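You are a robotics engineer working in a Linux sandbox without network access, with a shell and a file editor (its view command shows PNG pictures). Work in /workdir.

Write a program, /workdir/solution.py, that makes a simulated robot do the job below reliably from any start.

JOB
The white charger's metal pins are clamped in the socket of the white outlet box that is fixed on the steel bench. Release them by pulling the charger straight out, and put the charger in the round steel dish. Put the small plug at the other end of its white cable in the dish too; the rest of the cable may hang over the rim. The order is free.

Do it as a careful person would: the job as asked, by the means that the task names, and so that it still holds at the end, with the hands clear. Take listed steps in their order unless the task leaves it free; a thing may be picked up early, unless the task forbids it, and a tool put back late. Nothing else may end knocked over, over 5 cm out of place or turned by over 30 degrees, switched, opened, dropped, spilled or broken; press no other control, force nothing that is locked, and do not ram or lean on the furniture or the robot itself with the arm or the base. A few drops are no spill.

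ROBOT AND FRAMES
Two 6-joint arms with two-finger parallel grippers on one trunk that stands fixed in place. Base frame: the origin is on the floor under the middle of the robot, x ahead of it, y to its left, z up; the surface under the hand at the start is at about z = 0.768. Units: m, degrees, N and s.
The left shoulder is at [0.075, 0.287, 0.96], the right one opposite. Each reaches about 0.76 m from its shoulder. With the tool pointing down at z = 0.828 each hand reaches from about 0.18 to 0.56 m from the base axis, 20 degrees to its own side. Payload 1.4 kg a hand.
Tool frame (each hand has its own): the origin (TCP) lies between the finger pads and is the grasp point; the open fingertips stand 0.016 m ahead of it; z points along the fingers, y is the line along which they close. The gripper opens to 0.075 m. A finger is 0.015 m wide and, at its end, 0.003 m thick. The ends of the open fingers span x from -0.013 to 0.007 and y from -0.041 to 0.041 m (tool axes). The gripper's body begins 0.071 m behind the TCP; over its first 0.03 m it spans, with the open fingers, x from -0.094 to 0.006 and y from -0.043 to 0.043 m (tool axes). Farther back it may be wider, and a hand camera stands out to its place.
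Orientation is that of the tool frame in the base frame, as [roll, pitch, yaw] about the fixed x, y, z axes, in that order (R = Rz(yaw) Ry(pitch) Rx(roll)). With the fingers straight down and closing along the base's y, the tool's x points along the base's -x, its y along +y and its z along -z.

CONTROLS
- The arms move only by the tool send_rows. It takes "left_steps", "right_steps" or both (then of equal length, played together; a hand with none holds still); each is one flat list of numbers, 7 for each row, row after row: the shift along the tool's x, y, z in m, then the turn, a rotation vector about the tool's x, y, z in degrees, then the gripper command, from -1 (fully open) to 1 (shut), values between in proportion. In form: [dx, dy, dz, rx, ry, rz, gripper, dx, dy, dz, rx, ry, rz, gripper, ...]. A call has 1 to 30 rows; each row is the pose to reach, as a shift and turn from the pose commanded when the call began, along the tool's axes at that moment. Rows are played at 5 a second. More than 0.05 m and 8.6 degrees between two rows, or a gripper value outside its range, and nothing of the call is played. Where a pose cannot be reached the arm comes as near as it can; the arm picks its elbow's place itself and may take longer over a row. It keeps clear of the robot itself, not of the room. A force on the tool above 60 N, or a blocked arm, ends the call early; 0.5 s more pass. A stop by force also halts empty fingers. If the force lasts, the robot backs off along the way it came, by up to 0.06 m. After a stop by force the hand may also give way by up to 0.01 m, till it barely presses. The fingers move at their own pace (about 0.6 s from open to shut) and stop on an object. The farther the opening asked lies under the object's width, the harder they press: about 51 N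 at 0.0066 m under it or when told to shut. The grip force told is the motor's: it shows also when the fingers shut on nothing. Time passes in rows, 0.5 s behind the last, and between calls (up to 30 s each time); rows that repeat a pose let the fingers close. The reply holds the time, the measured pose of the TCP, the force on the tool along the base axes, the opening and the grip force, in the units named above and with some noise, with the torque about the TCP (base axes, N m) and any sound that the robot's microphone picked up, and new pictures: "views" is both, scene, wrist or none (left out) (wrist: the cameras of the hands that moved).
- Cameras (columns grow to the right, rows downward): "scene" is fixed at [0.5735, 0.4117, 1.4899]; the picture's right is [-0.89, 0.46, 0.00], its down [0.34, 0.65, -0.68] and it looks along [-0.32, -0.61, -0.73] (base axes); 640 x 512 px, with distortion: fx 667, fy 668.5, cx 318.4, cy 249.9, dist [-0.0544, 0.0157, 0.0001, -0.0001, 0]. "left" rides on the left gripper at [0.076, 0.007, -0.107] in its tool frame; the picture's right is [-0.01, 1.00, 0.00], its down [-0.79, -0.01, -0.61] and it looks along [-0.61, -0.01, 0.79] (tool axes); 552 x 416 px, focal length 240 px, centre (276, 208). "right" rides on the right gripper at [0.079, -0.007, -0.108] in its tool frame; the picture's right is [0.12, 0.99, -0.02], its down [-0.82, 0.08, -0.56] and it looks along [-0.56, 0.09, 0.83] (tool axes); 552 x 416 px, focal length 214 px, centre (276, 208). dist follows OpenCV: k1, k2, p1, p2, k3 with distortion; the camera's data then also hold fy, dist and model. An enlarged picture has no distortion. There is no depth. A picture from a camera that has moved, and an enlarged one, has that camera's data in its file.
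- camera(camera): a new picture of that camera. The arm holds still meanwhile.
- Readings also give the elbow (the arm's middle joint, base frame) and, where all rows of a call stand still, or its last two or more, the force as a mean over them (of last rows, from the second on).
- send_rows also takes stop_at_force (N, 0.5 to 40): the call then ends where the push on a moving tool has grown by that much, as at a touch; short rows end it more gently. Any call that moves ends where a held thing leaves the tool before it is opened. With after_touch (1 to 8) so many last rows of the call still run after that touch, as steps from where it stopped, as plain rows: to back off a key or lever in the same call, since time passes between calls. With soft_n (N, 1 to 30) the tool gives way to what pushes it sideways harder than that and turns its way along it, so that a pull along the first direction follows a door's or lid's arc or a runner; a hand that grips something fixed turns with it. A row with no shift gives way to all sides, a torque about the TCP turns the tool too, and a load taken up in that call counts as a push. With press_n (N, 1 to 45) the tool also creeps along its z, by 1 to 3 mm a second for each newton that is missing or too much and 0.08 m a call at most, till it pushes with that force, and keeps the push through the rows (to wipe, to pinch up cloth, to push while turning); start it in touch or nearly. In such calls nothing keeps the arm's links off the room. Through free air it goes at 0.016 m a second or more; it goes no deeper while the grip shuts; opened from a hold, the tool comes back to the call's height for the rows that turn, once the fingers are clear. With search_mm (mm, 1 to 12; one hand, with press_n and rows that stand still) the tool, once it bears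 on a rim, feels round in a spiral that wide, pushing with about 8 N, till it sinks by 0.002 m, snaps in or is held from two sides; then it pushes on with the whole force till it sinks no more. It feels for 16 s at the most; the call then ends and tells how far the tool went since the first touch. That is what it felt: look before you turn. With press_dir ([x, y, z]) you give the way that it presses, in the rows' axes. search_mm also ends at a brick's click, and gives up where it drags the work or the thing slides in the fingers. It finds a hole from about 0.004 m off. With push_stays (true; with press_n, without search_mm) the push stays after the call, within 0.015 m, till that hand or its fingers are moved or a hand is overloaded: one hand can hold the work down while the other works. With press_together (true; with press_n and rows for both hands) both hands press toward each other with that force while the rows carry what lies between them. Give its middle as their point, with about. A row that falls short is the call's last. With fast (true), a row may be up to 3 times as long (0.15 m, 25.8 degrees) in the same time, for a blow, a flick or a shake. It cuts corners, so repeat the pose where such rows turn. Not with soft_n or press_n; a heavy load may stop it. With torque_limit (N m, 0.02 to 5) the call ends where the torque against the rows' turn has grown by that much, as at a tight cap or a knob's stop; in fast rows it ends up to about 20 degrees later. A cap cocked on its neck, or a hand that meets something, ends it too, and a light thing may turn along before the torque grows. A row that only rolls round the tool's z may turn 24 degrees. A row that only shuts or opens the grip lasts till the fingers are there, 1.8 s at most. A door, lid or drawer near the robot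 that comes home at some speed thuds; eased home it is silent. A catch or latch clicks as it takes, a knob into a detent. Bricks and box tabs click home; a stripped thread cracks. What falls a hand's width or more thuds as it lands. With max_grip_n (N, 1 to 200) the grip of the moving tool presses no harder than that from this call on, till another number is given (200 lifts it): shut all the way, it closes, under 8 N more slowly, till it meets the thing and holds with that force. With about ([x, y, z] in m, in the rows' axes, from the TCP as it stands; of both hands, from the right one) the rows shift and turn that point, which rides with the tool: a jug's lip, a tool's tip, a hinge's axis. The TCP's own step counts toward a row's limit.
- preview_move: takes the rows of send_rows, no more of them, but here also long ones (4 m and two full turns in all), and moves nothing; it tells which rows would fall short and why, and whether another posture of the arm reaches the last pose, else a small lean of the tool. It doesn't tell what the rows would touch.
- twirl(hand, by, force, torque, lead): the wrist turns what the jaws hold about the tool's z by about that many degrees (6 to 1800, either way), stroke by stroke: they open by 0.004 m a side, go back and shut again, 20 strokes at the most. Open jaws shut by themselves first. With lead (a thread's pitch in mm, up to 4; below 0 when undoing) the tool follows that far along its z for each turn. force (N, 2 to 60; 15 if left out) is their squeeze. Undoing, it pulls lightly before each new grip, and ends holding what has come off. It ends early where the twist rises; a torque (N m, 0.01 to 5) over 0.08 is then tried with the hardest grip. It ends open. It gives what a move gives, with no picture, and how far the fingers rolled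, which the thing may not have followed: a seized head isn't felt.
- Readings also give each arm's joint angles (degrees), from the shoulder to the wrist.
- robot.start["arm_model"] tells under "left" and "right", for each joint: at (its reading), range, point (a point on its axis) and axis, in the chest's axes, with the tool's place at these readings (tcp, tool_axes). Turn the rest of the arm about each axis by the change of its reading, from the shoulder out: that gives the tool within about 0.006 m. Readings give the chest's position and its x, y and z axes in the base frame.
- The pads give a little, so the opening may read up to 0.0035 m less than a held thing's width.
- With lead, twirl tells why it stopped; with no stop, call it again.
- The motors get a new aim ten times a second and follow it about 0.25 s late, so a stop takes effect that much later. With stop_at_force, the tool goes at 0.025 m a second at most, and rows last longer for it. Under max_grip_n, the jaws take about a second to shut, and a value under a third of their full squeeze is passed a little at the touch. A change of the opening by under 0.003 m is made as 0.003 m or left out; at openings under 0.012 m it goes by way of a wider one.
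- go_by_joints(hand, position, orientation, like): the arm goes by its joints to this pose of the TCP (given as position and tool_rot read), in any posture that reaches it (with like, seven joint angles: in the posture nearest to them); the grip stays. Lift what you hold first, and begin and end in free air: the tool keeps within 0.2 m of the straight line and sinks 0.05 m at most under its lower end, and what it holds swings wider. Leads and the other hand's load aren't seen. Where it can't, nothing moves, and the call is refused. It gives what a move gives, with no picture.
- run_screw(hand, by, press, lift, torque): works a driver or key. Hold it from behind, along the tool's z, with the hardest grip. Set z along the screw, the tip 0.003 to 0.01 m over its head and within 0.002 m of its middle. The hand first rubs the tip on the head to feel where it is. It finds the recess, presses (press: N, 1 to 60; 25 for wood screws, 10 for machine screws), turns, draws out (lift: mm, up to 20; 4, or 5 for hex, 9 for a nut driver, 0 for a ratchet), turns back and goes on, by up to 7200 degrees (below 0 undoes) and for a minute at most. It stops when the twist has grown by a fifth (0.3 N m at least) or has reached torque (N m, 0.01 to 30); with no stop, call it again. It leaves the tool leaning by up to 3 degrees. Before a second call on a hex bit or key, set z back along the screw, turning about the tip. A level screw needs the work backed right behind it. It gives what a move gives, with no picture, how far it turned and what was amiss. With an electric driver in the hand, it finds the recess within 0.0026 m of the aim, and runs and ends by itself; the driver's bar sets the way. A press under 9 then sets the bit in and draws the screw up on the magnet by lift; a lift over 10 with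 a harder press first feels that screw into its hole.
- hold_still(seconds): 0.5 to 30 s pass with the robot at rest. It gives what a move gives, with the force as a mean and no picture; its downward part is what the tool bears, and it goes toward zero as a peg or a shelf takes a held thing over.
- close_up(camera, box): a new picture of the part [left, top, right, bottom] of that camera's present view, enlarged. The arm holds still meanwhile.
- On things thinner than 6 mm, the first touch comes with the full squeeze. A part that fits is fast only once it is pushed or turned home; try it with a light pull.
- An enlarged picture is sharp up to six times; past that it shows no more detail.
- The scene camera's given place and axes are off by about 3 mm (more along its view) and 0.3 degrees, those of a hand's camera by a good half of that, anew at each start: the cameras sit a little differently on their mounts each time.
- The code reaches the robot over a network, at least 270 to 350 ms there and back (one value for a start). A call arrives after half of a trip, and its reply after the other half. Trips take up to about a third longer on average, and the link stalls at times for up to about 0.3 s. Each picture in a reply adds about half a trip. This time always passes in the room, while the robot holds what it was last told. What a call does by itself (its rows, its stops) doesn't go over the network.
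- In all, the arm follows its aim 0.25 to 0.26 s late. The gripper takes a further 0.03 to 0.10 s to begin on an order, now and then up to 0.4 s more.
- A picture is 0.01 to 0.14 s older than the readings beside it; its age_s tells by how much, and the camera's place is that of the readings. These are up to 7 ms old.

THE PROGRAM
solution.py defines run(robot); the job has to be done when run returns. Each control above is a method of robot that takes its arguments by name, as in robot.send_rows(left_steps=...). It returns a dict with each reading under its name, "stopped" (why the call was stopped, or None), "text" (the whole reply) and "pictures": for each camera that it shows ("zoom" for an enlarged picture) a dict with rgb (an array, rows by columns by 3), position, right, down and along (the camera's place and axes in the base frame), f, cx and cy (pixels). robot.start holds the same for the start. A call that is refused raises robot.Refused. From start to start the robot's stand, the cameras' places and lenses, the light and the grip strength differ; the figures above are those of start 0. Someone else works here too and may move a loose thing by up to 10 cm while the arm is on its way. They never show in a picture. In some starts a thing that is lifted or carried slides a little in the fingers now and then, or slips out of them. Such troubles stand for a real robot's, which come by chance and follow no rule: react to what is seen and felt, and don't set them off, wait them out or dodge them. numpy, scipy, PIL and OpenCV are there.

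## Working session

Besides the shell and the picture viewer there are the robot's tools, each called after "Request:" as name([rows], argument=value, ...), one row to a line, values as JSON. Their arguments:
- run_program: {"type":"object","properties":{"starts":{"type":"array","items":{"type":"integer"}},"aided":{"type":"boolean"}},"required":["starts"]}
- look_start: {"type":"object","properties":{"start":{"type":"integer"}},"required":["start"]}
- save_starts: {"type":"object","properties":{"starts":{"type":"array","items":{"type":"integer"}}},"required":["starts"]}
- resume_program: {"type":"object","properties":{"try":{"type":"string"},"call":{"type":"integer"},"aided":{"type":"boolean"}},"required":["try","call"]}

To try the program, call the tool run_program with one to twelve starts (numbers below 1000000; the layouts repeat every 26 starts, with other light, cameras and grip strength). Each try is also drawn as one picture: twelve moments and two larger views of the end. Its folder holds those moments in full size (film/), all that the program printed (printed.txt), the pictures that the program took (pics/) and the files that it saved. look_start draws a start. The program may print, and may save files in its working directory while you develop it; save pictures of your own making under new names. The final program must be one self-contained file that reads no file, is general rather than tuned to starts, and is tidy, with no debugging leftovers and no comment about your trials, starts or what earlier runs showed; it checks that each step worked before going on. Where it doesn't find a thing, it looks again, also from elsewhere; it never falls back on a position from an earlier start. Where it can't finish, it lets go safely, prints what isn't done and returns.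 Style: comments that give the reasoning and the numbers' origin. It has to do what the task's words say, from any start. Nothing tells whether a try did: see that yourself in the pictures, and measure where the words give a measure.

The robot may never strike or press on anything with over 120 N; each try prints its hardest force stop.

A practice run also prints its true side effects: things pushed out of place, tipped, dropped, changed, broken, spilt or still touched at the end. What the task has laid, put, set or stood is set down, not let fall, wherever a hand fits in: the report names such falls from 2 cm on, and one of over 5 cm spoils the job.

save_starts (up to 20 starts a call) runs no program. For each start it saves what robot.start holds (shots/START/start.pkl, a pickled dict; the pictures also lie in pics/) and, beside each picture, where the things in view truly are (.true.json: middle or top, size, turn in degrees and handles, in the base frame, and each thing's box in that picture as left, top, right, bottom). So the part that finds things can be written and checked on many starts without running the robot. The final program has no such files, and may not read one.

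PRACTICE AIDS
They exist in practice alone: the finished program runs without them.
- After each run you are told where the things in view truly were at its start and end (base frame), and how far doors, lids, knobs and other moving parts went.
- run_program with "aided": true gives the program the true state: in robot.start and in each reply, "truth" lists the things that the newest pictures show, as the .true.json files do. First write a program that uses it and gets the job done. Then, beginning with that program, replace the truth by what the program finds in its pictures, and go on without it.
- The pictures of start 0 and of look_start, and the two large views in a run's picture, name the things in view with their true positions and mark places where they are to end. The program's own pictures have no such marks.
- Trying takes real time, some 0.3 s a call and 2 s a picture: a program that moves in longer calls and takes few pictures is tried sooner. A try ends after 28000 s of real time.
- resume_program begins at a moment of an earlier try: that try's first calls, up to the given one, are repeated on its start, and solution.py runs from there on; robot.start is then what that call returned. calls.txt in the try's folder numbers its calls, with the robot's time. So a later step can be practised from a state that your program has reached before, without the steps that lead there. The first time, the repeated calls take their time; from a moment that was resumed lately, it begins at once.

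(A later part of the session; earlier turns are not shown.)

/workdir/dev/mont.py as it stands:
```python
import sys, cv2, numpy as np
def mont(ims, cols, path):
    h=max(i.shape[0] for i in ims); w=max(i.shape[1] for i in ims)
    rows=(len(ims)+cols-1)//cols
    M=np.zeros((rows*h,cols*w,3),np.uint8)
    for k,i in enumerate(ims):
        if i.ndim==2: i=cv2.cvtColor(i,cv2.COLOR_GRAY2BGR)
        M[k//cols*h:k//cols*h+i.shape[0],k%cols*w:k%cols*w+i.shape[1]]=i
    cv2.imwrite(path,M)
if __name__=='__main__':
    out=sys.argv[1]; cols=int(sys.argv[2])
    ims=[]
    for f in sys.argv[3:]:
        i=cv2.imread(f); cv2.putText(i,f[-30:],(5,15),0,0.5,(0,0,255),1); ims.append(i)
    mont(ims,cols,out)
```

```bash
cd /workdir && cat dev/job.py
```

```text
# ------------------------------------------------------------------------------------------- the job

MIDDLE = np.array([0.37, 0, 0.768])  # of the told reach, at the bench's told height; the outlet box gives the real one
TIPS = np.array([-0.002, 0, 0.015])  # midway between the fingertips, in the tool frame
SAFE = 0.14  # TCP over the bench at which the whole hand passes over the outlet box
PLAY = 0.022  # the fingers come down this much wider than the thing: 11 mm a side for the aim's error
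RELEASE = 0.013  # and they open by this much to let go, which leaves them room in the dish
MOVED = 0.015  # two looks at a thing at rest differ by less, given the cameras' told errors
STIFFNESS = np.array([80, 80, 80, 10, 10, 10])  # N m a radian: each joint's torque over its lag
SWINGS = 35, -40, 70  # where an arm may be parked, in degrees outward, best first
ATTEMPTS = 7  # for each of plug and charger


def shortfall(value, wanted, scale):
    """A cost that sets in where a value falls below what is wanted, and is 1 when `scale` below it."""
    return (np.maximum(wanted - value, 0) / scale) ** 2


def excess(value, limit, scale):
    """The same for a value that rises above a limit."""
    return shortfall(-value, -limit, scale)


class Job:
    """The plug goes first, while the dish has room for the fingers; the charger then weighs the cable down.
    Each attempt begins with a fresh look, so a thing that slipped or was moved is simply fetched again."""

    def __init__(self, robot):
        self.robot = robot
        self.hands = [Hand(robot, 'left'), Hand(robot, 'right')]
        self.scene = View(robot.start['pictures']['scene'])
        self.bench = MIDDLE[2]
        self.outlet = self.dish = self.first_showing = None
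        self.last_seen = {}  # a Thing for each of PLUG and CHARGER
        self.attempts = {PLUG: 0, CHARGER: 0}
        self.undone = [PLUG, CHARGER]

    # ---- looking

    def close_up(self, point, detail, hand=None):
        """A picture round a point with `detail` pixels to the metre, by the scene camera or a hand's."""
        plain = hand.view() if hand else self.scene
        half = plain.size / 2 / np.clip(detail / plain.scale(point), 1, 6)  # sharp up to six times
        middle = np.clip(plain.project(point), half, plain.size - half)
        box = np.r_[middle - half, middle + half].astype(int).tolist()
        picture = self.robot.close_up(camera=hand.name if hand else 'scene', box=box)['pictures']['zoom']
        return hand.view(picture) if hand else View(picture)

    def in_dish(self, place, inset=0.0):
        """Whether a place is, from above, within the middle of the dish's sloping wall."""
        return self.dish is not None and flat(place - self.dish.place) < Bowl.RADIUS * self.dish.size - 0.006 - inset

    def lies_in_dish(self, thing):
        return self.in_dish(thing.place, thing.shape.half[1])

    def ground(self, place):
        """The point of the bench, or of the dish's floor, under a place."""
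        return np.r_[place[:2], self.bench + Bowl.FLOOR * self.in_dish(place)]

    def settled(self, thing, eye):
        """One picture tells little of a small thing's distance and tilt: it is laid level on what is under it."""
        sight, on_side = thing.place - eye, abs(thing.axes[2, 1]) > abs(thing.axes[2, 2])
        axes = turn(Z, bearing(slid(thing.axes[:, 0], sight, 0))) @ turn(X, 90 * on_side)
        place = slid(thing.place, sight, self.ground(thing.place)[2] + abs(axes[2]) @ thing.shape.half)
        return replace(thing, place=place, axes=axes, size=1.0)

    def search(self, kind, hint, radius, hand=None):
        """Looks outward from the hint, picture by picture, for a thing that stands at the hint's height."""
        spots = hint + grid(*[np.arange(-radius, radius + 0.001, 0.02)] * 2, [0])
        spots = spots[np.argsort(flat(spots - hint))]
        plain = hand.view() if hand else self.scene
        nearest = np.min([flat(spots - h.arm.base) for h in self.hands], axis=0)
        in_reach = (nearest < 0.7) & (spots[:, 0] > 0.18)  # the told reach, at the bench's height
        spots = spots[(flat(spots - hint) < radius + 0.01) & in_reach & plain.index(plain.project(spots))[2]]
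        best, middle = None, 10 * kind.step * Z  # a thing is some 20 steps high and ends 30 from its origin
        while len(spots):
            window = plain.size / 2 - 30 * kind.step * kind.detail
            apart = flat(spots - spots[0])
            view = self.close_up(spots[apart < window[0] / kind.detail].mean(0) + middle, kind.detail, hand)
            for low, high in self.outlet.shape.limits if self.outlet else ():  # its white edges would mislead
                view.hide(self.outlet.to_base(lattice(low, high)))
            covered = (abs(view.project(spots + middle) - view.size / 2) < window).all(1)
            covered = (apart < 0.05) | covered & (apart < 0.25)
            low, high = spots[covered].min(0) - 0.015 * (X + Y), spots[covered].max(0) + 0.015 * (X + Y)
            for guess in sweep(view, kind.variants, low, high, kind.step, keep=10):
                found = fit(view, guess, kind.spread, 0.7 * kind.step)
                if found.score > kind.sure:
                    best = better(best, found)
            spots = spots[~covered]
            if kind.is_plain(best):  # it may yet be a false fit to the real thing, so its surroundings are finished
                spots = spots[flat(spots - best.place) < 30 * kind.step]
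        return self.settled(best, plain.eye) if best and kind in (PLUG, CHARGER) else best

    def park(self, spot, rank=0):
        """Swings each arm out of the scene camera's line of sight to the spot. Rank 1 is the second best way."""
        sight = unit(self.scene.eye - spot)
        for hand in self.hands:
            middles = np.array([hand.stowed(swing)[0] + 0.13 * Z for swing in SWINGS])
            gaps = np.minimum(np.linalg.norm(np.cross(middles - spot, sight), axis=1), 0.22)
            hand.stow(SWINGS[np.argsort(-gaps, kind='stable')[rank]])

    def hover(self, hand, point, swing=0.0):
        """Points the fingers at a spot from 0.15 m off, which puts it in the free half of the hand's picture."""
        for other in self.hands:
            if other is not hand and other.joints[0] * other.side < 0:  # parked inward, it would be in the way
                other.stow(SWINGS[0])
        axes = upright(bearing(point - hand.arm.base) + np.clip(wrap(swing), -100, 100))
        place, axes = hand.eased(point + 0.15 * Z, axes, point)
        hand.rise(self.bench + SAFE)
        hand.opening = FULL_OPENING
        hand.go(np.r_[place[:2], max(place[2], self.bench + SAFE)], axes, 0.04)

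    def find(self, kind, hint):
        """Searches the whole bench: by the scene camera, again with the arms elsewhere, then by each hand's."""
        best = None
        for rank, hand in [(0, None), (1, None)] + [(0, hand) for hand in self.hands]:
            if not kind.is_plain(best):
                self.park(hint, rank)
                if hand:
                    self.calibrate(hand)
                    ahead = turn(Z, np.clip(bearing(hint - hand.arm.base), -45, 45)) @ [MIDDLE[0], 0, 0]
                    self.hover(hand, np.r_[hand.arm.base[:2], self.bench + 0.05] + ahead)
                best = better(best, self.search(kind, hint, 0.3 if hand else 0.6, hand))
        if not best:
            raise Trouble(f'the {kind.name} is nowhere to be seen')
        self.park(best.place)
        return best

    def sight_outlet(self, hand):
        """Corrects the hand's idea of its own pose by a look at the outlet box, which is fixed."""
        middle = np.array([-0.01, 0, 0.06])
        view = self.close_up(self.outlet.to_base(middle), 1500, hand)
        spread = np.array([0.008] * 3 + [3.5] * 3 + [0]) * (0.4 if hand.calibrated else 1)
        seen = fit(view, self.outlet, spread, 0.002, hand.pose()[0], tries=30000, keep=30)
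        seen = fit(view, seen, [0.002] * 3 + [2] * 3 + [0], 0.001, seen.to_base(middle), tries=4000, keep=6)
        if seen.score > OUTLET.sure:
            hand.learn(seen, self.outlet, middle)

    def calibrate(self, hand):
        """Before its first work, a hand looks at the outlet box, from up to three sides."""
        for swing in (0, 50, -50):
            if self.outlet and not hand.calibrated:
                self.hover(hand, self.outlet.to_base([0, 0, 0.06]), swing)
                self.sight_outlet(hand)

    def look_at_outlet(self):
        """The first look fixes the box, and with it the bench's height. Later ones tell whether the charger is
        still in it, by how well its edges show against then; in doubt, what the hand has felt stands."""
        outlet = self.outlet or self.find(OUTLET, MIDDLE)
        self.park(outlet.place)
        view = self.close_up(outlet.to_base(0.05 * Z), 3000)
        for slack in (0.002, 0.001):
            outlet = fit(view, replace(outlet, shape=FULL_OUTLET), OUTLET.spread, slack)
        points, tangents, _ = outlet.edges(view)
        showing = view.response(points, tangents, 2)[0][outlet.to_own(points)[:, 0] > 0.002].mean()
        if self.outlet is None:
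            if outlet.score < OUTLET.sure:
                raise Trouble('a closer look does not bear out the outlet box')
            self.outlet, self.bench, self.first_showing = outlet, outlet.place[2], showing
        elif self.attempts[CHARGER] and not 0.35 < showing / self.first_showing < 0.7:
            self.outlet.shape = FULL_OUTLET if showing > self.first_showing / 2 else EMPTY_OUTLET
        if self.outlet.shape is FULL_OUTLET:
            self.last_seen[CHARGER] = Thing(CHARGER_SHAPE, self.outlet.to_base(SEAT), self.outlet.axes)

    def is_done(self, kind):
        """Whether the thing is seen in the dish: by the scene camera, or else by a hand's from three sides."""
        before, floor = self.last_seen.get(kind), self.ground(self.dish.place)
        if not (before and self.in_dish(before.place)):
            return False
        found = self.search(kind, floor, 0.06)
        hand = min(self.hands, key=lambda h: flat(floor - h.arm.base))
        for swing in (0, 90, -90):
            if not (found and self.lies_in_dish(found)):
                self.calibrate(hand)
                self.hover(hand, floor, swing)
                found = self.search(kind, floor, 0.09, hand) or found
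        self.park(floor)
        found = found or self.search(kind, floor, 0.3)
        if found:
            self.last_seen[kind] = found
            return self.lies_in_dish(found)
        if kind is PLUG:  # on the open bench it would show; in the dish, the charger or the cable may cover it
            print('The plug cannot be made out in the dish, but it was let go there and shows nowhere else.')
        return kind is PLUG

    def survey(self):
        """Finds out what is left to do."""
        self.look_at_outlet()
        self.dish = self.find(DISH, np.r_[(self.dish or self.outlet).place[:2], self.bench])
        self.undone = [kind for kind in (PLUG, CHARGER) if not self.is_done(kind)]

    # ---- planning. Each term of a cost is 1 at a deviation that does no harm yet, and grows with its square.

    def clearance(self, hand, opening, places, frames, others=()):
        """The least room that hand and load leave to the box, the dish's wall and other things, for each pose.
        To a hand down on the bench the dish is a solid drum: a finger's wing that bore on the rim would tip it."""
        points = places[:, None] + np.concatenate(hand.body(opening)) @ frames.transpose(0, 2, 1)
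        room = np.min([thing.distance(points).min(1) for thing in (self.outlet, self.dish, *others)], axis=0)
        points = self.dish.to_own(points)
        drum = np.maximum(flat(points) - Bowl.RADIUS, points[..., 2] - Bowl.HEIGHT).min(1)
        return np.where((drum < 0) & (points[..., 2].min(1) < Bowl.FLOOR / 2), drum, room)

    def choose(self, hand, kind, opening, places, frames, costs):
        """The cheapest of some poses, with want of reach and of room added to their costs.
        A pose at the very end of the reach costs 30, and one that touches something 16."""
        costs = costs + shortfall(hand.spare(places, frames), 0.022, 0.004)
        good = np.argsort(costs)[:1000]
        room = self.clearance(hand, opening, places[good], frames[good], [self.last_seen[CHARGER]] * (kind is PLUG))
        costs = costs[good] + shortfall(room, 0.016, 0.004)
        return costs.min(), places[good[costs.argmin()]], frames[good[costs.argmin()]]

    def plan_grasp(self, hand, kind):
        """Across the body, either way round. Far out, the hand has to lean, grip askew, or roll.

        The fingers square a body that lies askew. But a roll lifts one fingertip, by 12 degrees nearly over
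        the plug, and the more so the wider the fingers stand when they meet it: askew and roll go ill together.
        A plug that is nearer to the dish than the open fingers are wide may be taken by the straight bit of
        cable just behind its strain relief.
        """
        thing = self.last_seen[kind]
        crowded = kind is PLUG and not self.in_dish(thing.place) and self.in_dish(thing.place, -0.035)
        back, flip, askew, lean, roll = grid([0, 0.028] if crowded else [0], [0, 180], range(-30, 31, 10),
                                             range(-15, 46, 5), range(-12, 13, 3)).T
        frames = upright(bearing(thing.axes[:, 0]) + flip + askew, lean, roll)
        targets = self.ground(thing.place) + np.outer(back, thing.axes[:, 0])
        targets[:, :2] -= 0.015 * frames[:, :2, 1] * frames[:, 2:, 1]  # up to 3 mm more room for a lower fingertip
        places = hand.resting(frames, TIPS - thing.shape.half[2] * Z, targets)
        over_dish = self.dish.place + 0.03 * Z
        lean_there = tilt(hand.eased(over_dish, upright(bearing(over_dish - hand.arm.base)), over_dish)[1][:, 2])
        costs = (askew / 12) ** 2 + (roll * (1 + abs(askew) / 40) / 5) ** 2
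        costs += (back > 0) * (8 + (roll / 2) ** 2)  # the cable is half as high as the plug, and a looser hold
        costs += excess(lean_there, 40, 3)  # this hand also has to reach the dish
        costs += ((lean - lean_there) / 20) ** 2  # gripped with the lean that the dish asks for, it arrives level
        return self.choose(hand, kind, 2 * thing.shape.half[1] + PLAY, places, frames, costs)

    def plan_set_down(self, hand, kind):
        """In the dish, level, with the cable leading out toward where the rest of it lies.

        The stiff cable lifts an end that lies near the rim which it crosses, so the plug goes beyond the
        middle. Both go somewhat to one side, to leave room for the other.
        """
        offsets = ([0.022], [-0.022, 0.022]) if kind is PLUG else ([-0.006, 0.004, 0.012], [-0.016, 0, 0.016])
        heading, lean, roll, beyond, aside = grid(range(0, 360, 10), range(-15, 46, 5), range(-20, 21, 5), *offsets).T
        frames = upright(heading, lean, roll)
        axes = frames @ hand.load.axes
        cable = unit(axes[:, :, 0] * [1, 1, 0])
        targets = self.ground(self.dish.place) - beyond[:, None] * cable + aside[:, None] * np.cross(Z, cable)
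        rest = self.last_seen[kind].to_base([0.15, 0, 0]) - self.dish.place
        costs = (np.minimum(tilt(axes[:, :, 1]), tilt(axes[:, :, 2])) / (14 if kind is PLUG else 7)) ** 2
        costs += (wrap(bearing(cable) - bearing(rest)) / 45) ** 2
        other = self.last_seen.get(CHARGER if kind is PLUG else PLUG)
        if other:
            points = (other.to_base(other.shape.body[1::6]) - targets[:, None]) * [1, 1, 0] @ axes
            costs += shortfall(hand.load.shape.distance(points).min(1), 0.014, 0.009)
        places = hand.resting(frames, hand.load.place, targets)
        return self.choose(hand, kind, hand.width + RELEASE, places, frames, costs)

    # ---- handling

    def look_again(self, kind, thing, hand):
        """A loose thing as the hand sees it, or where someone has moved it, up to 0.1 m off. None for no news."""
        hint = thing.place if kind is DISH else self.ground(thing.place)
        found = self.search(kind, hint, 0.02, hand)
        if found:
            return found
        found = self.search(kind, hint, 0.12) or self.search(kind, hint, 0.12, hand)
        return found if found and flat(found.place - thing.place) > MOVED else None

    def shut_on(self, hand, thing):
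        """Grips, checks by the opening that the thing is between the fingers, and notes how it is held."""
        before, half = hand.joints, thing.shape.half
        held = thing.within(*hand.pose())
        hand.grip(0)
        least = 2 * half[2] * 0.7 if held.to_own(TIPS)[0] < half[0] + 0.005 else CABLE / 3
        if not least < hand.width < 2 * half[1] + 0.003:  # the pads give, so it reads small
            raise Trouble(f'the fingers shut to {hand.width:.4f} m, so not on it')
        # The fingers have centred and squared it, or, where it is fixed, it has done so with them.
        across = held.axes[:, 1 + abs(held.axes[1, 1:]).argmax()]
        squaring = cv2.Rodrigues(np.cross(across * np.sign(across[1]), Y))[0]
        hand.load = replace(held, place=held.place * [1, 0, 1], axes=squaring @ held.axes)
        hand.play([hand.aim + hand.joints - before])

    def pick_up(self, kind):
        """Takes a loose plug or charger, with the fingertips resting beside it. The hand looks twice on its way."""
        hand = min(self.hands, key=lambda h: self.plan_grasp(h, kind)[0])
        self.calibrate(hand)
        thing, axes = self.last_seen[kind], self.plan_grasp(hand, kind)[2]
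        swing = bearing(-axes[:, 0]) - bearing(thing.place - hand.arm.base)
        self.hover(hand, thing.place, (swing, 50, -50)[(self.attempts[kind] - 1) % 3])  # a new angle for each attempt
        dish = self.look_again(DISH, self.dish, hand)
        if dish and flat(dish.place - self.dish.place) > 2 * MOVED:  # it may now stand in the fingers' way
            self.dish = dish
        self.confirm(kind, hand, must_see=True)
        thing, (cost, place, axes) = self.last_seen[kind], self.plan_grasp(hand, kind)
        if cost > 45:  # both at the end of the reach and touching
            raise Trouble('no hand can get at it')
        above = np.r_[place[:2], self.bench + SAFE - 0.02]
        hand.opening = 2 * thing.shape.half[1] + PLAY
        hand.go(*hand.eased(above, axes, above))
        hand.go(place + 0.045 * Z, axes, 0.02)
        place = place + self.confirm(kind, hand, must_see=False)
        hand.go(place + 0.02 * Z, axes, 0.01, within=0.003)
        thing, high = self.last_seen[kind], hand.touch_down(place)
        self.shut_on(hand, replace(thing, place=thing.place + high * Z))
        return hand

    def confirm(self, kind, hand, must_see):
        """Looks again and returns the small correction to the thing's place. A large one spoils the plan."""
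        before, dish = self.last_seen[kind], self.dish
        if dish.distance(before.place) < 0.05:  # the rim may hide it, but then shows the same error of the hand
            self.dish = self.search(DISH, dish.place, 0.02, hand) or dish
        found = self.look_again(kind, before, hand)
        if must_see and not found and not (self.dish is not dish and kind.is_plain(before)):
            raise Trouble("the hand's camera does not see it")
        self.last_seen[kind] = found or replace(before, place=before.place + (self.dish.place - dish.place) * [1, 1, 0])
        shift = self.last_seen[kind].place - before.place
        if flat(shift) > 2 * MOVED:
            raise Trouble('it is no longer where it was')
        return shift

    def unplug(self):
        """Grips the charger by its sides, the fingers' wings turned away from the box, and pulls it out."""
        out = self.outlet.axes[:, 0]
        place = self.outlet.to_base([0.03, 0, 0.058])  # the fingertips end 3 mm above the charger's underside
        leans, opening = np.arange(0, 17, 2), 2 * CHARGER_SHAPE.half[1] + PLAY
        places, frames, plans = np.tile(place, (len(leans), 1)), upright(bearing(out), leans), {}
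        for hand in self.hands:  # better the hand that also reaches the dish with ease
            costs = ((leans - 4) / 8) ** 2 + excess(flat(self.dish.place - hand.arm.base), 0.45, 0.1)
            plans[hand] = self.choose(hand, CHARGER, opening, places, frames, costs)
        hand = min(plans, key=lambda h: plans[h][0])
        axes = plans[hand][2]
        self.calibrate(hand)
        self.hover(hand, place, bearing(out) - bearing(place - hand.arm.base))
        hand.opening = opening
        for ahead, above in ((0.02, 0.07), (0.01, 0.035)):
            near = place + ahead * out + above * Z
            hand.go(*hand.eased(near, axes, near), 0.02, within=0.004)
            self.sight_outlet(hand)
        if not hand.calibrated:
            raise Trouble("the hand's camera does not make out the outlet box")
        hand.go(place + 0.004 * out, axes, 0.01)
        hand.go(place, axes, within=0.0015)
        self.shut_on(hand, self.last_seen[CHARGER])
        self.pull(hand, out)
        self.outlet.shape = EMPTY_OUTLET
        clear = place + 0.06 * out + 0.01 * Z
        hand.go(*hand.eased(clear, axes, clear), 0.015)
        if (hand.pose()[0] - place) @ out < 0.035:  # so far the fingers might merely have slid
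            self.outlet.shape = FULL_OUTLET
            raise Trouble('it is still held back')
        return hand

    def pull(self, hand, out):
        """Tugs along the pins, each time a little harder.

        Just aiming the soft arm farther out would bend its wrist and cock the pins in their slots. So each
        joint's aim leads by just the torque that a pure force along the pins asks of it. Such a lead is long,
        and the hand would fly all of it when the pins let go; so it is taken back at once after each peak,
        down to a lead of 0.04 m, which keeps the 0.017 m pins from springing back at the socket.
        The peaks go up to the told 20 N with ample friction on top, and stay under the robot's stop at 60 N.
        """
        start, rest = hand.pose()[0], hand.aim
        levers = np.degrees(out @ hand.arm.jacobian(hand.joints + hand.bias[:6], hand.load.place)[:3])
        lead = np.degrees(levers / STIFFNESS)  # degrees a newton
        gentle = 0.04 / (levers ** 2 / STIFFNESS).sum()
        hand.play([rest + lead * force for force in np.linspace(0, gentle, 5)])
        for peak in np.arange(gentle + 3, 54, 3):
            if (hand.pose()[0] - start) @ out > 0.027:  # the pins' length, and 10 mm for the give of pads and arm
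                return
            forces = [*np.arange(peak - 8, gentle, -8)[::-1], *np.arange(peak, gentle, -12), gentle, gentle]
            hand.play([rest + lead * force for force in forces], fast=True)
        raise Trouble('it does not come out')

    def carry(self, hand, place, axes):
        """Takes the load over a place, just above the dish's rim, so that it cannot fall far. If the box is in
        the way, it goes round the front or, failing that, over the top."""
        start, shares = hand.pose()[0], np.linspace(0, 1, 21)[:, None]
        track = (start + shares * (place - start)) * [1, 1, 0] + self.bench * Z
        bulge = (1 - abs(2 * shares - 1)) * self.outlet.axes[:, 0]
        frames = np.array([hand.pose(q)[1] for q in hand.aim + shares * (hand.joints_for(place, axes) - hand.aim)])
        low = Bowl.HEIGHT * self.dish.size + 0.018  # the arm may sag by a centimetre
        for height, detour in ((low, 0), (low, 0.03), (low, 0.06), (0.12, 0)):
            places = hand.resting(frames, 0 * Z, track + height * Z + detour * bulge)
            if self.clearance(hand, hand.width, places, frames).min() > 0.012:
                break
        places[:, 2] = places[:, 2].max()
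        hand.rise(places[0, 2], 0.012)
        places[:, 2] += max(places[0, 2] - 0.01 - hand.pose()[0][2], 0)  # any sag beyond that is made up for
        hand.rise(places[0, 2], 0.012)
        for k in (10, 20) if detour else (20,):
            hand.go(*hand.eased(places[k], frames[k], places[k]), 0.015)

    def set_down(self, hand, kind, place, axes):
        hand.go(place + 0.02 * Z, axes, 0.01, within=0.005)
        hand.touch_down(place)
        self.release(hand, kind)

    def release(self, hand, kind):
        if hand.load:
            self.last_seen[kind], hand.load = hand.load.carried(*hand.pose()), None
        hand.grip(hand.width + RELEASE)
        hand.rise(self.bench + SAFE, 0.012)

    def deliver(self, hand, kind, limit):
        """Sets the load in the dish, after a look that the dish is still there, if that costs under the limit."""
        for _ in range(4):
            cost, place, axes = self.plan_set_down(hand, kind)
            if cost > limit:  # out of this hand's reach: it goes on the bench, for the other one
                return self.put_aside(hand, kind)
            self.carry(hand, place, axes)
            before, self.dish = self.dish, self.look_again(DISH, self.dish, hand) or self.dish
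            shift = (self.dish.place - before.place) * [1, 1, 0]
            if flat(shift) < MOVED:
                return self.set_down(hand, kind, place + shift, axes)
        raise Trouble('the dish does not stay put')

    def put_aside(self, hand, kind):
        """Sets the load on the bench at the nearest spot that is clear of box and dish."""
        place, axes = hand.pose()
        shifts = grid(*[np.arange(-0.16, 0.161, 0.02)] * 2, [0])
        frames = np.tile(axes, (len(shifts), 1, 1))
        places = hand.resting(frames, 0 * Z, shifts + [*place[:2], self.bench])
        costs = (flat(shifts) / 0.05) ** 2 + 100 * self.in_dish(places)
        _, place, axes = self.choose(hand, kind, hand.width + PLAY, places, frames, costs)
        self.carry(hand, place, axes)
        self.set_down(hand, kind, place, axes)

    def let_go(self, kind):
        """After trouble: a loose load is set down; a pull on anything else is eased before the fingers open."""
        for hand in self.hands:
            fixed = kind is CHARGER and self.outlet.shape is FULL_OUTLET
            for _ in range(3):
                with suppress(Trouble):
                    if hand.load and hand.width > CABLE / 3 and not fixed:
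                        self.put_aside(hand, kind)
            with suppress(Trouble):
                if hand.opening == 0:
                    hand.play([hand.joints])
                    self.release(hand, kind)

    def attempt(self, kind):
        """The socket dictates the grip on the charger, so an awkward set-down is better left to a second grip.
        What is picked off the bench is already held in the best way there is."""
        if kind is CHARGER and self.outlet.shape is FULL_OUTLET:
            self.deliver(self.unplug(), kind, limit=14)
            return
        before = self.last_seen.get(kind)
        hint = before.place if before else (self.outlet.to_base(0.2 * X) + self.dish.place) / 2  # where the cable leads
        thing = self.last_seen[kind] = self.find(kind, self.ground(hint))
        if not self.lies_in_dish(thing):
            self.deliver(self.pick_up(kind), kind, limit=35)

    def do(self):
        """Goes on till a survey finds nothing left to do, or the attempts are used up."""
        while True:
            self.survey()
            kinds = [kind for kind in self.undone if self.attempts[kind] < ATTEMPTS]
            if not kinds:
                return
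            kind = min(kinds, key=lambda k: self.attempts[k] // 3)  # one that keeps failing lets the other go first
            self.attempts[kind] += 1
            try:
                self.attempt(kind)
            except Trouble as trouble:
                print(f'With the {kind.name}: {trouble}.')
                self.let_go(kind)


def run(robot):
    job = Job(robot)
    for _ in range(3):
        try:
            job.do()
            break
        except Trouble as trouble:
            print(f'While looking round: {trouble}.')
    with suppress(Trouble):
        job.park(job.dish.place if job.dish else MIDDLE)
    for kind in job.undone:
        print(f'Not done: the {kind.name} was not seen to lie in the dish.')
```

```bash
cd /workdir && cat dev/pics.py; ls runs/041_start4020/pics/*.png | sed 's/.*\///' | tr '\n' ' ' | cut -c1-1500; echo; grep -v close_up runs/041_start4020/calls.txt | awk '$1>157' | awk '{printf "%s(%s) ", $1, $2}'
```

```text
import sys; sys.path.insert(0,'dev')
import cv2
from mont import mont
ims=[]
for n in sys.argv[3:]:
    i=cv2.resize(cv2.imread(f'runs/{sys.argv[2]}/pics/{n}_zoom.png'),(330,260),interpolation=cv2.INTER_AREA)
    cv2.putText(i,n,(5,15),0,0.5,(0,0,255),1); ims.append(i)
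mont(ims,int(sys.argv[1]),'dev/m0.png')
000_left.png 000_right.png 000_scene.png 004_zoom.png 005_zoom.png 006_zoom.png 007_zoom.png 012_zoom.png 016_zoom.png 019_zoom.png 020_zoom.png 024_zoom.png 043_zoom.png 062_zoom.png 065_zoom.png 066_zoom.png 069_zoom.png 074_zoom.png 077_zoom.png 119_zoom.png 121_zoom.png 122_zoom.png 125_zoom.png 129_zoom.png 130_zoom.png 133_zoom.png 149_zoom.png 165_zoom.png 167_zoom.png 168_zoom.png 171_zoom.png 172_zoom.png 173_zoom.png 174_zoom.png 177_zoom.png 178_zoom.png 179_zoom.png 180_zoom.png 181_zoom.png 185_zoom.png 186_zoom.png 187_zoom.png 188_zoom.png 189_zoom.png 193_zoom.png 194_zoom.png 195_zoom.png 196_zoom.png 198_zoom.png 199_zoom.png 200_zoom.png 201_zoom.png 202_zoom.png 203_zoom.png 205_zoom.png 206_zoom.png 207_zoom.png 208_zoom.png 209_zoom.png 210_zoom.png 211_zoom.png 212_zoom.png 213_zoom.png 215_zoom.png 216_zoom.png 217_zoom.png 218_zoom.png 220_zoom.png 221_zoom.png 222_zoom.png 223_zoom.png 224_zoom.png 225_zoom.png 227_zoom.png 228_zoom.png 229_zoom.png 230_zoom.png 231_zoom.png 232_zoom.png 233_zoom.png 235_zoom.png 236_zoom.png 237_zoom.png 238_zoom.png 239_zoom.png 240_zoom.png 241_zoom.png 242_zoom.png 246_zoom.png 247_zoom.png 248_zoom.png 249_zoom.png 250_zoom.png 252_zoom.png 253_zoom.png 254_zoom.png 255_zoom.png 256_zoom.png 257_zoom.png 258_zoom.png 260_zoom.png 261_zoom.png 262_zoom.png 263_zoom.png 264_zoom.png 265_zoom.png 266_zoom.png 267_zoom.png 269_zoom.png 270_zoom.png 271_zoom.png 272_zoom.png 273_zoom.png 274_zoom.png 275_zoom.png 280

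202(512.4) 203(514.6) 231(628.3) 232(630.7) 233(632.9) 258(696.7) 259(700.2) 267(720.9) 268(724.4) 269(728.2) 273(738.1) 274(741.8) 275(744.0) 277(748.0) 280(754.3) 293(811.4) 294(814.7) 307(871.7) 308(874.9) 309(877.2) 318(903.9) 319(907.3) 324(920.2) 325(923.7) 326(927.7) 341(971.6) 342(975.3) 343(977.5) 345(981.7) 363(1061.9) 364(1065.7) 372(1086.0) 373(1089.5) 374(1091.7) 376(1095.8) 379(1102.2) 393(1164.5) 394(1167.7) 408(1232.0) 409(1235.2) 410(1237.5) 421(1272.8) 422(1276.2) 429(1295.3) 430(1298.8) 431(1302.0) 434(1308.7) 435(1310.5) 445(1344.3) 446(1345.5) 447(1346.6) 448(1347.6) 449(1348.7) 450(1349.7) 451(1350.8) 452(1351.8) 453(1353.7) 454(1354.8) 455(1356.6) 456(1359.9) 457(1362.0) 458(1364.8) 459(1367.1) 461(1371.3) 491(1504.6) 492(1506.9) 520(1641.4) 521(1643.6) 522(1645.9) 524(1652.0) 525(1656.9) 529(1667.7) 530(1669.5) 540(1701.4) 541(1702.6) 542(1703.8) 543(1704.9) 544(1705.9) 545(1707.0) 546(1708.0) 547(1709.1) 548(1710.2) 549(1712.0) 550(1713.1) 551(1715.0) 552(1718.3) 553(1720.4) 554(1723.3) 555(1725.5) 557(1729.6) 586(1855.3) 587(1857.5) 614(1985.1) 615(1987.4) 616(1989.7) 641(2060.9) 642(2064.4) 649(2086.9) 651(2090.9) 
```

```bash
cd /workdir && cat dev/vis.py
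```

```text
"""Pulls the charger out of the outlet box, and puts it and the plug of its cable in the steel dish.

Things are found by matching the outlines of simple models to the edges in enlarged pictures. The scene
camera lays out the bench. The hands are read some degrees off, so each first corrects itself by a look at
the fixed outlet box, and looks again just before it grips or sets down. Heights are settled by touch.
After each step, or any trouble, the bench is surveyed anew, and what is not in the dish is fetched.

Units are m, degrees and N. Axes are the columns of 3 x 3 arrays, in the base frame unless told otherwise.
"""

from contextlib import suppress
from dataclasses import dataclass, replace

import cv2
import numpy as np
from scipy.spatial.transform import Rotation

X, Y, Z = np.eye(3)
FULL_OPENING = 0.075
# A finger's outline as (x, z, thickness) in the tool frame: tip and root as told, the taper as the cameras
# show it. Its back is straight; toward -x it spreads into a wing.
FINGER = np.array([[0.006, -0.1, 0.025], [0.006, -0.058, 0.025], [0.006, -0.029, 0.011], [0.006, -0.008, 0.007],
                   [0.005, 0.015, 0.003], [-0.011, 0.013, 0.003], [-0.03, -0.005, 0.007], [-0.05, -0.024, 0.01],
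                   [-0.07, -0.038, 0.014], [-0.09, -0.046, 0.018], [-0.094, -0.1, 0.025]])


# ------------------------------------------------------------------------------------------ geometry

def unit(v):
    return v / np.maximum(np.linalg.norm(v, axis=-1, keepdims=True), 1e-12)


def dot(a, b):
    return (a * b).sum(-1)


def flat(v):
    """The length of vectors as seen from above."""
    return np.hypot(v[..., 0], v[..., 1])


def bearing(v):
    """The direction of vectors as seen from above."""
    return np.degrees(np.arctan2(v[..., 1], v[..., 0]))


def tilt(v):
    """The angle between a line and the vertical."""
    return np.degrees(np.arctan2(flat(v), abs(v[..., 2])))


def wrap(degrees):
    return (degrees + 180) % 360 - 180


def turn(axis, degrees):
    return cv2.Rodrigues(axis * np.radians(degrees))[0]


def turn_of(matrix):
    """The rotation vector, in degrees."""
    return Rotation.from_matrix(matrix).as_rotvec(degrees=True)


def slid(v, sight, height):
    """Points or directions, moved along a line of sight to a height."""
    return v + sight * (height - v[..., 2:]) / sight[2]


def grid(*values):
    """All combinations of the values, one to a row."""
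    return np.stack(np.meshgrid(*values, indexing='ij'), -1).reshape(-1, len(values))


def lattice(low, high):
    """3 x 3 x 3 points that fill a box."""
    return grid(*np.linspace(low, high, 3).T)


def upright(heading, lean=0.0, roll=0.0):
    """Tool axes with the fingers down and their wings (tool -x) toward the heading, which the tips lean to."""
    angles = np.stack(np.broadcast_arrays(heading, roll, np.negative(lean)), -1)
    return Rotation.from_euler('ZXY', angles, degrees=True).as_matrix() * [-1, 1, -1]


# ------------------------------------------------------------------------------------------ pictures

class View:
    """A picture with its camera. Only edges are used: on glaring steel, white may look light or dark."""

    AXES = 'right', 'down', 'along'
    BINS = 12  # directions of edges, 15 degrees apart

    def __init__(self, picture):
        self.grey = picture['rgb'].astype(np.float32).mean(2)
        self.eye = np.array(picture['position'], float)
        self.axes = np.array([picture[name] for name in self.AXES], float)
        self.focal = np.array([picture['f'], picture.get('fy', picture['f'])])
        self.centre = np.array([picture['cx'], picture['cy']])
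        self.dist = picture.get('dist')
        self.size = np.array(self.grey.shape[::-1])
        self.clear = np.ones(self.grey.shape, np.uint8)
        smooth = cv2.GaussianBlur(self.grey, (0, 0), 1.0)
        self.slope = np.dstack([cv2.Scharr(smooth, -1, 1, 0), cv2.Scharr(smooth, -1, 0, 1)]) / 32
        self.faint = max(3 * np.median(np.linalg.norm(self.slope, axis=2)), 1.0)  # what the grain reaches
        self.fields = {}

    def project(self, points):
        local = (points - self.eye) @ self.axes.T
        plane = local[..., :2] / np.maximum(local[..., 2:], 1e-3)
        if self.dist is not None:
            r2 = np.minimum((plane ** 2).sum(-1, keepdims=True), 2)
            plane = plane * (1 + r2 * (self.dist[0] + r2 * (self.dist[1] + r2 * self.dist[4])))
        return plane * self.focal + self.centre

    def scale(self, point):
        """Pixels to the metre at that point."""
        return self.focal[0] / max((point - self.eye) @ self.axes[2], 0.02)

    def hide(self, points):
        """Marks what a convex body covers as telling nothing."""
        hull = cv2.convexHull(np.clip(self.project(points), -2e4, 2e4).astype(np.int32))
        cv2.fillConvexPoly(self.clear, hull, 0)
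        cv2.polylines(self.clear, [hull], True, 0, int(self.focal[0] * 0.04))  # a margin of about a degree

    def index(self, pixels, margin=2):
        """Rows, columns, and whether the picture shows these pixels."""
        at = np.rint(pixels).astype(int)
        inside = ((at >= margin) & (at < self.size - margin)).all(-1)
        at = at * inside[..., None]
        return at[..., 1], at[..., 0], inside & (self.clear[at[..., 1], at[..., 0]] > 0)

    def field(self, slack):
        """For each pixel and direction, how surely an edge runs that way within `slack` pixels."""
        slack = round(2 ** (round(2 * np.log2(max(slack, 1))) / 2), 1)  # in half octaves, so that few are needed
        if slack not in self.fields:
            # The top hat drops the broad slopes of glare and shadow. Well above the grain, all edges count alike.
            steep = cv2.morphologyEx(np.linalg.norm(self.slope, axis=2), cv2.MORPH_TOPHAT, np.ones((11, 11)))
            whole = [np.rint(self.slope[..., k] * 64).astype(np.int16) for k in (0, 1)]
            thin = cv2.Canny(*whole, 32 * self.faint, 32 * self.faint, L2gradient=True)
            angle = np.arctan2(self.slope[..., 0], -self.slope[..., 1])
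            strength = (thin > 0) * self.clear * steep ** 2 / (steep ** 2 + self.faint ** 2)
            layers = [strength * np.cos(angle - np.pi * k / self.BINS) ** 16 for k in range(self.BINS)]
            layers = [cv2.GaussianBlur(layer.astype(np.float32), (0, 0), slack) for layer in layers]
            layers = np.minimum(np.dstack(layers) * slack * np.sqrt(2 * np.pi), 1)
            self.fields[slack] = layers - layers.mean(2, keepdims=True)  # clutter has no one direction
        return self.fields[slack]

    def response(self, points, tangents, slack):
        """For bits of outline: how surely an edge runs along each, and whether it is in sight."""
        pixels = self.project(points)
        way = self.project(points + 0.001 * tangents) - pixels
        k = np.rint(bearing(way) * self.BINS / 180).astype(int) % self.BINS
        rows, columns, shown = self.index(pixels)
        return self.field(slack)[rows, columns, k] * shown, shown

    def nearest_edges(self, points, tangents, reach):
        """For bits of outline: their pixels, their normals, how far along these an edge lies, and how good it is."""
        pixels = self.project(points)
        normal = unit(self.project(points + 0.001 * tangents) - pixels)[:, ::-1] * [1, -1]
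        steps = np.arange(-np.ceil(2 * reach) - 1, np.ceil(2 * reach) + 1.1, 0.5)
        probes = (pixels[:, None] + steps[:, None] * normal[:, None]).astype(np.float32)
        slope = cv2.remap(self.slope, probes, None, cv2.INTER_LINEAR, borderMode=cv2.BORDER_REPLICATE)
        across = dot(slope, normal[:, None]) ** 2
        good = across / (across + self.faint ** 2) * (across / (dot(slope, slope) + 1e-9)) ** 6  # half at 20 degrees
        good[:, 1:-1] *= (across[:, 1:-1] >= across[:, :-2]) & (across[:, 1:-1] > across[:, 2:])
        good[:, [0, -1]] = 0
        good *= np.exp(-0.5 * (steps / reach) ** 2)
        return pixels, normal, steps[good.argmax(1)], good.max(1) * self.index(pixels)[2]


# -------------------------------------------------------------------------------------------- things

def pooled(parts, axis=-1):
    """The geometric mean of the scores of an outline's parts, so that a missing one tells."""
    return (np.maximum(parts, 0) + 0.05).prod(axis) ** (1 / parts.shape[axis]) - 0.05


class Shape:
    """A model in its own frame. Each tells its `edges` as seen from an eye, and the `distance` of points."""

    def likeness(self, view, thing):
        """How well the picture within the outline suits the thing, from 0 to 1."""
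        return 1.0


class Blocks(Shape):
    """A shape of rounded blocks, each (x from, x to, half width, z from, z to, edge radius, weight)."""

    def __init__(self, blocks, spacing):
        self.limits = np.array([[[b[0], -b[2], b[3]], [b[1], b[2], b[4]]] for b in blocks])
        rows = []
        for number, ((low, high), (*_, radius, weight)) in enumerate(zip(self.limits, blocks)):
            half = (high - low) / 2 - radius
            for k, a, b in grid([0, 1, 2], [-1, 1], [-1, 1]):
                along, first, second = np.roll(np.eye(3), -k, 0) * [[1], [a], [b]]
                count = round(2 * half[k] / spacing)
                for share in (2 * np.arange(count) + 1) / max(count, 1) - 1:
                    core = (low + high) / 2 + half * (first + second + share * along)
                    rows.append([*core, *along, *first, *second, radius, weight, number])
        rows = np.array(rows)
        self.core, self.along, self.first, self.second = np.split(rows[:, :12], 4, 1)
        self.radius, self.weight, self.owner = rows[:, 12:].T

    def edges(self, eye):
        """Points, directions, weights and part numbers of the edges seen from the eye. Creases are often faint."""
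        sight = unit(eye - self.core) + 1e-9
        a, b = dot(self.first, sight)[:, None], dot(self.second, sight)[:, None]
        crease = (a > 0) & (b > 0)
        outward = unit(np.where(crease, self.first + self.second, self.first * abs(b) + self.second * abs(a)))
        points = self.core + self.radius[:, None] * outward
        weights = self.weight * np.where(crease, 0.5, (a > 0) | (b > 0))[:, 0]
        for number, (low, high) in enumerate(self.limits):  # drop the points that another block hides
            t = (np.array([low + 0.0004, high - 0.0004])[:, None] - points) / sight
            enter, leave = t.min(0).max(1), t.max(0).min(1)
            weights = weights * ((self.owner == number) | (leave < np.maximum(enter, 0)))
        seen = weights > 0
        return points[seen], self.along[seen], weights[seen], np.zeros(seen.sum(), int)

    def distance(self, points):
        """From the nearest block; negative inside it."""
        over = np.maximum(self.limits[:, 0] - points[..., None, :], points[..., None, :] - self.limits[:, 1])
        return (np.linalg.norm(np.maximum(over, 0), axis=-1) + np.minimum(over.max(-1), 0)).min(-1)


class OutletSought(Blocks):
    """The outlet box with the charger in it, for the search. Any corner of floor tiles fits half a box, and the
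    box fits itself back to front. So five parts must all show: front, back, both sides, and the charger."""

    def edges(self, eye):
        points, tangents, weights, _ = super().edges(eye)
        parts = np.where(tangents[:, 1] > 0, points[:, 0] > self.limits[0, :, 0].mean(), 2 + (points[:, 1] > 0))
        return points, tangents, weights, np.where(points[:, 0] > 0.001, 0, 1 + parts)

    def likeness(self, view, thing):
        """A sliver of the charger, under a third of its 50 points, proves little."""
        return np.clip((self.edges(thing.to_own(view.eye))[3] == 0).sum() / 16, 0.7, 1)


class CableEnd(Blocks):
    """Charger or plug, about the middle of its white body: blocks on one axis, each (x from, x to, width, height,
    edge radius, weight). They are the body, the strain relief toward +x, the metal toward -x, and some cable."""

    def __init__(self, blocks, spacing):
        super().__init__([(a, b, w / 2, -h / 2, h / 2, *rest) for a, b, w, h, *rest in blocks], spacing)
        self.half = self.limits[0, 1]
        self.body = np.concatenate([lattice(low, high) for low, high in self.limits[:3]])

    def facing(self, eye):
        """The normal of that long face of the body which shows best, and the way across the body in the picture."""
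        normal = Z if abs(eye[2]) * self.half[1] > abs(eye[1]) * self.half[2] else Y
        return np.sign(eye @ normal) * normal, unit(np.array([0, -eye[2], eye[1]]))

    def edges(self, eye):
        """Any bundle of lines fits the long sides. So the outline has six parts that must all show: the body's
        two ends, its two sides, and the two sides of the cable. Its lower edges lie in shade and count little."""
        points, tangents, weights, _ = super().edges(eye)
        normal, across = self.facing(eye)
        metal, tail = points[:, 0] < -self.half[0] - 1e-6, points[:, 0] > self.half[0] + 1e-6
        side = tangents[:, 0] > 0
        weights = np.where(metal | tail, weights, np.where(points @ normal > 0, 1, 0.25))
        weights = weights * np.where(side, 1, (tangents @ across) ** 4)
        return points, tangents, weights, np.where(side, 2 + (points @ across > 0) + 2 * tail, points[:, 0] > 0)

    def likeness(self, view, thing):
        """Face and strain relief are of one matt plastic: even, and unlike what lies on either side of them.
        Seen edge-on, the body is much like any rod, so such poses count less."""
        normal, across = self.facing(thing.to_own(view.eye))
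        breadth = abs(across) @ self.half
        face = (grid(np.linspace(-0.7, 0.7, 6), [-0.4, 0, 0.4]) @ [X, np.cross(X, normal)] + normal) * self.half
        relief = np.outer(self.limits[1, 1, 0] - np.linspace(0.002, 0.006, 3), X) + 0.001 * thing.axes[2]
        line, aside = np.outer(np.linspace(-0.7, 2.2, 10), X * self.half), (breadth + 0.002) * across
        own, left, right = (view.grey[view.index(view.project(thing.to_base(points)))[:2]]
                            for points in (np.r_[face, relief], line + aside, line - aside))
        grain = 0.07 * own.mean() + 1  # with the shading of the round parts
        contrast = min(abs(left - own.mean()).mean(), abs(right - own.mean()).mean())
        return min(breadth / self.half[1], 1) * min(contrast / grain, 1) / (1 + (own.std() / grain / 2) ** 2)


class Bowl(Shape):
    """The dish at size 1, about the middle of its foot. A loop of the cable can pass for one ring, so two must
    show: the rim, and the edge of the floor."""

    RADIUS, HEIGHT, FLOOR_RADIUS, FLOOR = 0.074, 0.0415, 0.062, 0.0125  # as measured in enlarged pictures

    def edges(self, eye):
        angle = np.linspace(0, 2 * np.pi, 72, endpoint=False)
        ring = np.c_[np.cos(angle), np.sin(angle), 0 * angle]
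        floor = ring * self.FLOOR_RADIUS + self.FLOOR * Z
        sight = eye - floor
        seen = flat(floor + sight * (self.HEIGHT - self.FLOOR) / sight[:, 2:]) < self.RADIUS - 0.005
        points = np.r_[ring * self.RADIUS + (self.HEIGHT - 0.001) * Z, floor[seen]]
        parts = np.repeat([0, 1], [len(ring), seen.sum()])
        return points, np.cross(Z, np.r_[ring, ring[seen]]), np.ones(len(points)), parts

    def distance(self, points):
        """From the sloping wall."""
        wall = np.array([self.RADIUS - self.FLOOR_RADIUS, self.HEIGHT - self.FLOOR])
        off = np.stack([flat(points) - self.FLOOR_RADIUS, points[..., 2] - self.FLOOR], -1)
        return flat(off - np.clip(off @ wall / (wall @ wall), -0.4, 1)[..., None] * wall) - 0.002


@dataclass(eq=False)
class Thing:
    """A shape at a pose."""

    shape: object
    place: np.ndarray
    axes: np.ndarray
    size: float = 1.0
    score: float = 0.0

    def to_base(self, points):
        return self.place + np.multiply(points, self.size) @ self.axes.T

    def to_own(self, points):
        return (points - self.place) @ self.axes / self.size

    def within(self, place, axes):
        """The same thing, told in the frame of that pose."""
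        return replace(self, place=(self.place - place) @ axes, axes=axes.T @ self.axes)

    def carried(self, place, axes):
        """The reverse of `within`."""
        return replace(self, place=place + axes @ self.place, axes=axes @ self.axes)

    def changed(self, change, pivot):
        """Shifted, turned (radians) about the pivot and enlarged by seven numbers."""
        grown = replace(self, place=(self.place - pivot) * (1 + change[6]), size=self.size * (1 + change[6]))
        return grown.carried(pivot + change[:3], cv2.Rodrigues(change[3:6])[0])

    def distance(self, points):
        return self.shape.distance(self.to_own(points)) * self.size

    def edges(self, view):
        """Points and directions of the outline, and their weights, one column for each of its parts."""
        points, tangents, weights, parts = self.shape.edges(self.to_own(view.eye))
        weights = weights[:, None] * np.eye(parts.max() + 1)[parts]
        return self.to_base(points), tangents @ self.axes.T, weights / (weights.sum(0) + 1e-9)

    def match(self, view):
        """How well the picture bears the pose out. Up to two fifths of the thing may be out of sight."""
        points, tangents, weights = self.edges(view)
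        response, shown = view.response(points, tangents, 1.4)
        return pooled(response @ weights / np.maximum(shown @ weights, 0.6)) * self.shape.likeness(view, self)


def better(*finds):
    """The find with the best score. Any of them may be None."""
    return max(filter(None, finds), key=lambda found: found.score, default=None)


def snap(view, thing, pivot, spread, change, slack):
    """Draws the outline onto the nearest edges, by least squares with a shrinking reach."""
    for reach in np.geomspace(max(slack, 2), 1.5, 10):
        points, tangents, weights = thing.changed(change, pivot).edges(view)
        pixels, normal, miss, good = view.nearest_edges(points, tangents, reach)
        pull = np.stack([dot(view.project(points + 1e-4 * axis) - pixels, normal) for axis in (X, Y, Z)], 1) / 1e-4
        lever = points - pivot - change[:3]
        slopes = np.c_[pull, np.cross(lever, pull), dot(lever, pull)]
        weighted = slopes.T * weights.mean(1) * len(weights) * good / reach ** 2
        change = change + np.linalg.solve(weighted @ slopes + np.diag(spread ** -2),
                                          weighted @ miss - change / spread ** 2)
    return change


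def fit(view, thing, spread, slack, pivot=None, tries=1000, keep=4):
    """The best pose near a guess. `spread` is the guess's doubt: three shifts, three turns about the pivot, size.

    Poses drawn from that doubt are scored with `slack` m of tolerance, and the best few are snapped.
    """
    pivot = thing.place if pivot is None else pivot
    spread = np.maximum(np.r_[spread[:3], np.radians(spread[3:6]), spread[6]], 1e-5)
    changes = np.random.default_rng(0).normal(size=(tries, 7)) * spread
    changes[0] = 0
    points, tangents, weights = thing.edges(view)
    slack = slack * view.scale(points.mean(0))
    every = max(len(points) // 100, 1)
    turns = Rotation.from_rotvec(-changes[:, 3:6]).as_matrix()
    moved = pivot + changes[:, None, :3] + (points[::every] - pivot) @ turns * (1 + changes[:, 6, None, None])
    scores = pooled(view.response(moved, tangents[::every] @ turns, slack)[0] @ weights[::every] * every)
    found = []
    for change in changes[np.argsort(-scores)[:keep]]:
        change = snap(view, thing, pivot, spread, change, slack)
        found.append(thing.changed(change, pivot))
        found[-1].score = found[-1].match(view) - 0.003 * ((change / spread) ** 2).sum()  # ties go to the nearer
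    return better(*found)


def sweep(view, variants, low, high, step, keep):
    """Slides each variant over a level grid and returns the best poses. The variants share their look-ups,
    which are rounded to the grid and to 15 degrees."""
    middle, count = (low + high) / 2, ((high - low)[:2] / step).astype(int)
    outlines = [variant.carried(middle, np.eye(3)).edges(view) for variant in variants]
    pad = int(max(flat(points - middle).max() for points, _, _ in outlines) / step) + 2
    cells = low + step * grid(*(np.arange(-pad, n + pad) for n in count), [0]).reshape(*(count + 2 * pad), 3)
    slack = 0.7 * step * view.scale(middle)
    layers, best, which = {}, np.full(count, -1, np.float32), np.zeros(count, int)
    for number, (points, tangents, weights) in enumerate(outlines):
        parts = np.zeros((weights.shape[1], *count), np.float32)
        ways = np.rint(bearing(slid(tangents, view.eye - middle, 0)) / 15) % 12
        for (i, j, level), way, weight in zip(np.rint((points - middle) / step).astype(int), ways, weights):
            if (level, way) not in layers:
                layers[level, way] = view.response(cells + level * step * Z, turn(Z, 15 * way)[:, 0], slack)[0]
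            parts[weight.argmax()] += float(weight.max()) * layers[level, way][pad + i:, pad + j:][:count[0], :count[1]]
        total = pooled(parts, 0)
        which[total > best] = number
        best = np.maximum(best, total)
    peaks = np.argwhere(best == cv2.dilate(best, np.ones((5, 5))))
    peaks = peaks[np.argsort(-best[tuple(peaks.T)])[:keep]]
    return [variants[which[i, j]].carried(cells[pad + i, pad + j], np.eye(3)) for i, j in peaks]


@dataclass(eq=False)
class Kind:
    """How to look for one kind of thing.

    A score is roughly the share of the outline that shows as clean edge: about half for the thing itself,
    as white has little contrast on steel, and up to a quarter for clutter.
    """

    name: str
    variants: list  # the ways in which it may stand on the plane z = 0
    step: float  # of the search grid, m
    detail: float  # pixels to the metre at which it is judged
    spread: list  # for fit
    sure: float  # the score that counts as found

    def is_plain(self, found):
        """Whether a find is so good that there is no need to look on for a better one."""
        return found is not None and found.score > 1.2 * self.sure


def lying(shape, tilts):
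    """The shape at every heading, for each pair of pitch and roll."""
    angles = [(yaw, *tilt) for tilt in tilts for yaw in range(0, 360, 10)]
    frames = Rotation.from_euler('ZYX', angles, degrees=True).as_matrix()
    return [Thing(shape, abs(axes[2]) @ shape.half * Z, axes) for axes in frames]


# Sizes as measured in enlarged pictures. The outlet's origin is under its face plate, with x out of the socket.
BOX_BLOCKS = [(-0.0595, -0.0085, 0.0455, 0, 0.0975, 0.0025, 1),  # housing
              (-0.0085, 0, 0.0415, 0.0105, 0.094, 0.0015, 1),  # face plate
              (-0.0545, -0.0155, 0.0595, 0, 0.002, 0.0005, 0.6)]  # feet
FULL_BLOCKS = BOX_BLOCKS + [(0, 0.0465, 0.019, 0.039, 0.065, 0.0045, 1)]  # with the charger
SEAT = np.array([0.02325, 0, 0.052])  # where the charger's origin is while it is plugged in
CABLE = 0.003  # its thickness
EMPTY_OUTLET = Blocks(BOX_BLOCKS, spacing=0.005)
FULL_OUTLET = Blocks(FULL_BLOCKS, spacing=0.005)
SOUGHT_OUTLET = OutletSought(FULL_BLOCKS, spacing=0.005)
CHARGER_SHAPE = CableEnd([(-0.02325, 0.02325, 0.038, 0.026, 0.0045, 1),
                          (0.021, 0.0345, 0.006, 0.006, 0.0029, 2),
                          (-0.04, -0.02325, 0.021, 0.004, 0.001, 0),
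                          (0.033, 0.05, CABLE, CABLE, 0.0014, 2)], spacing=0.003)
PLUG_SHAPE = CableEnd([(-0.0104, 0.0104, 0.0114, 0.0064, 0.0013, 1),
                       (0.009, 0.019, 0.0042, 0.0042, 0.002, 1.3),
                       (-0.0178, -0.0104, 0.0082, 0.0024, 0.001, 0.4),
                       (0.017, 0.032, CABLE, CABLE, 0.0014, 0.8)], spacing=0.0015)

OUTLET = Kind('outlet box', [Thing(SOUGHT_OUTLET, 0 * Z, turn(Z, yaw)) for yaw in range(0, 360, 6)],
              0.003, 1000, [0.005, 0.005, 0.005, 0, 0, 3, 0], 0.3)
DISH = Kind('dish', [Thing(Bowl(), 0 * Z, np.eye(3), size) for size in np.arange(0.9, 1.13, 0.02)],
            0.002, 1500, [0.002, 0.002, 0.001, 0, 0, 0, 0.015], 0.3)
CHARGER = Kind('charger', lying(CHARGER_SHAPE, [(0, 0), (0, 90)]),
               0.002, 1500, [0.002, 0.002, 0, 8, 8, 4, 0.03], 0.25)
PLUG = Kind('plug', lying(PLUG_SHAPE, [(0, 0)] + [(-15, roll) for roll in range(-72, 73, 36)]),  # the cable tilts it
            0.001, 2400, [0.001, 0.001, 0, 10, 10, 4, 0.04], 0.25)
```

```bash
cd /workdir && python3 -B dev/pics.py 4 041_start4020 065 066 121 122 149 167 168 171 172 177 185 193
```

```text
(no output)
```

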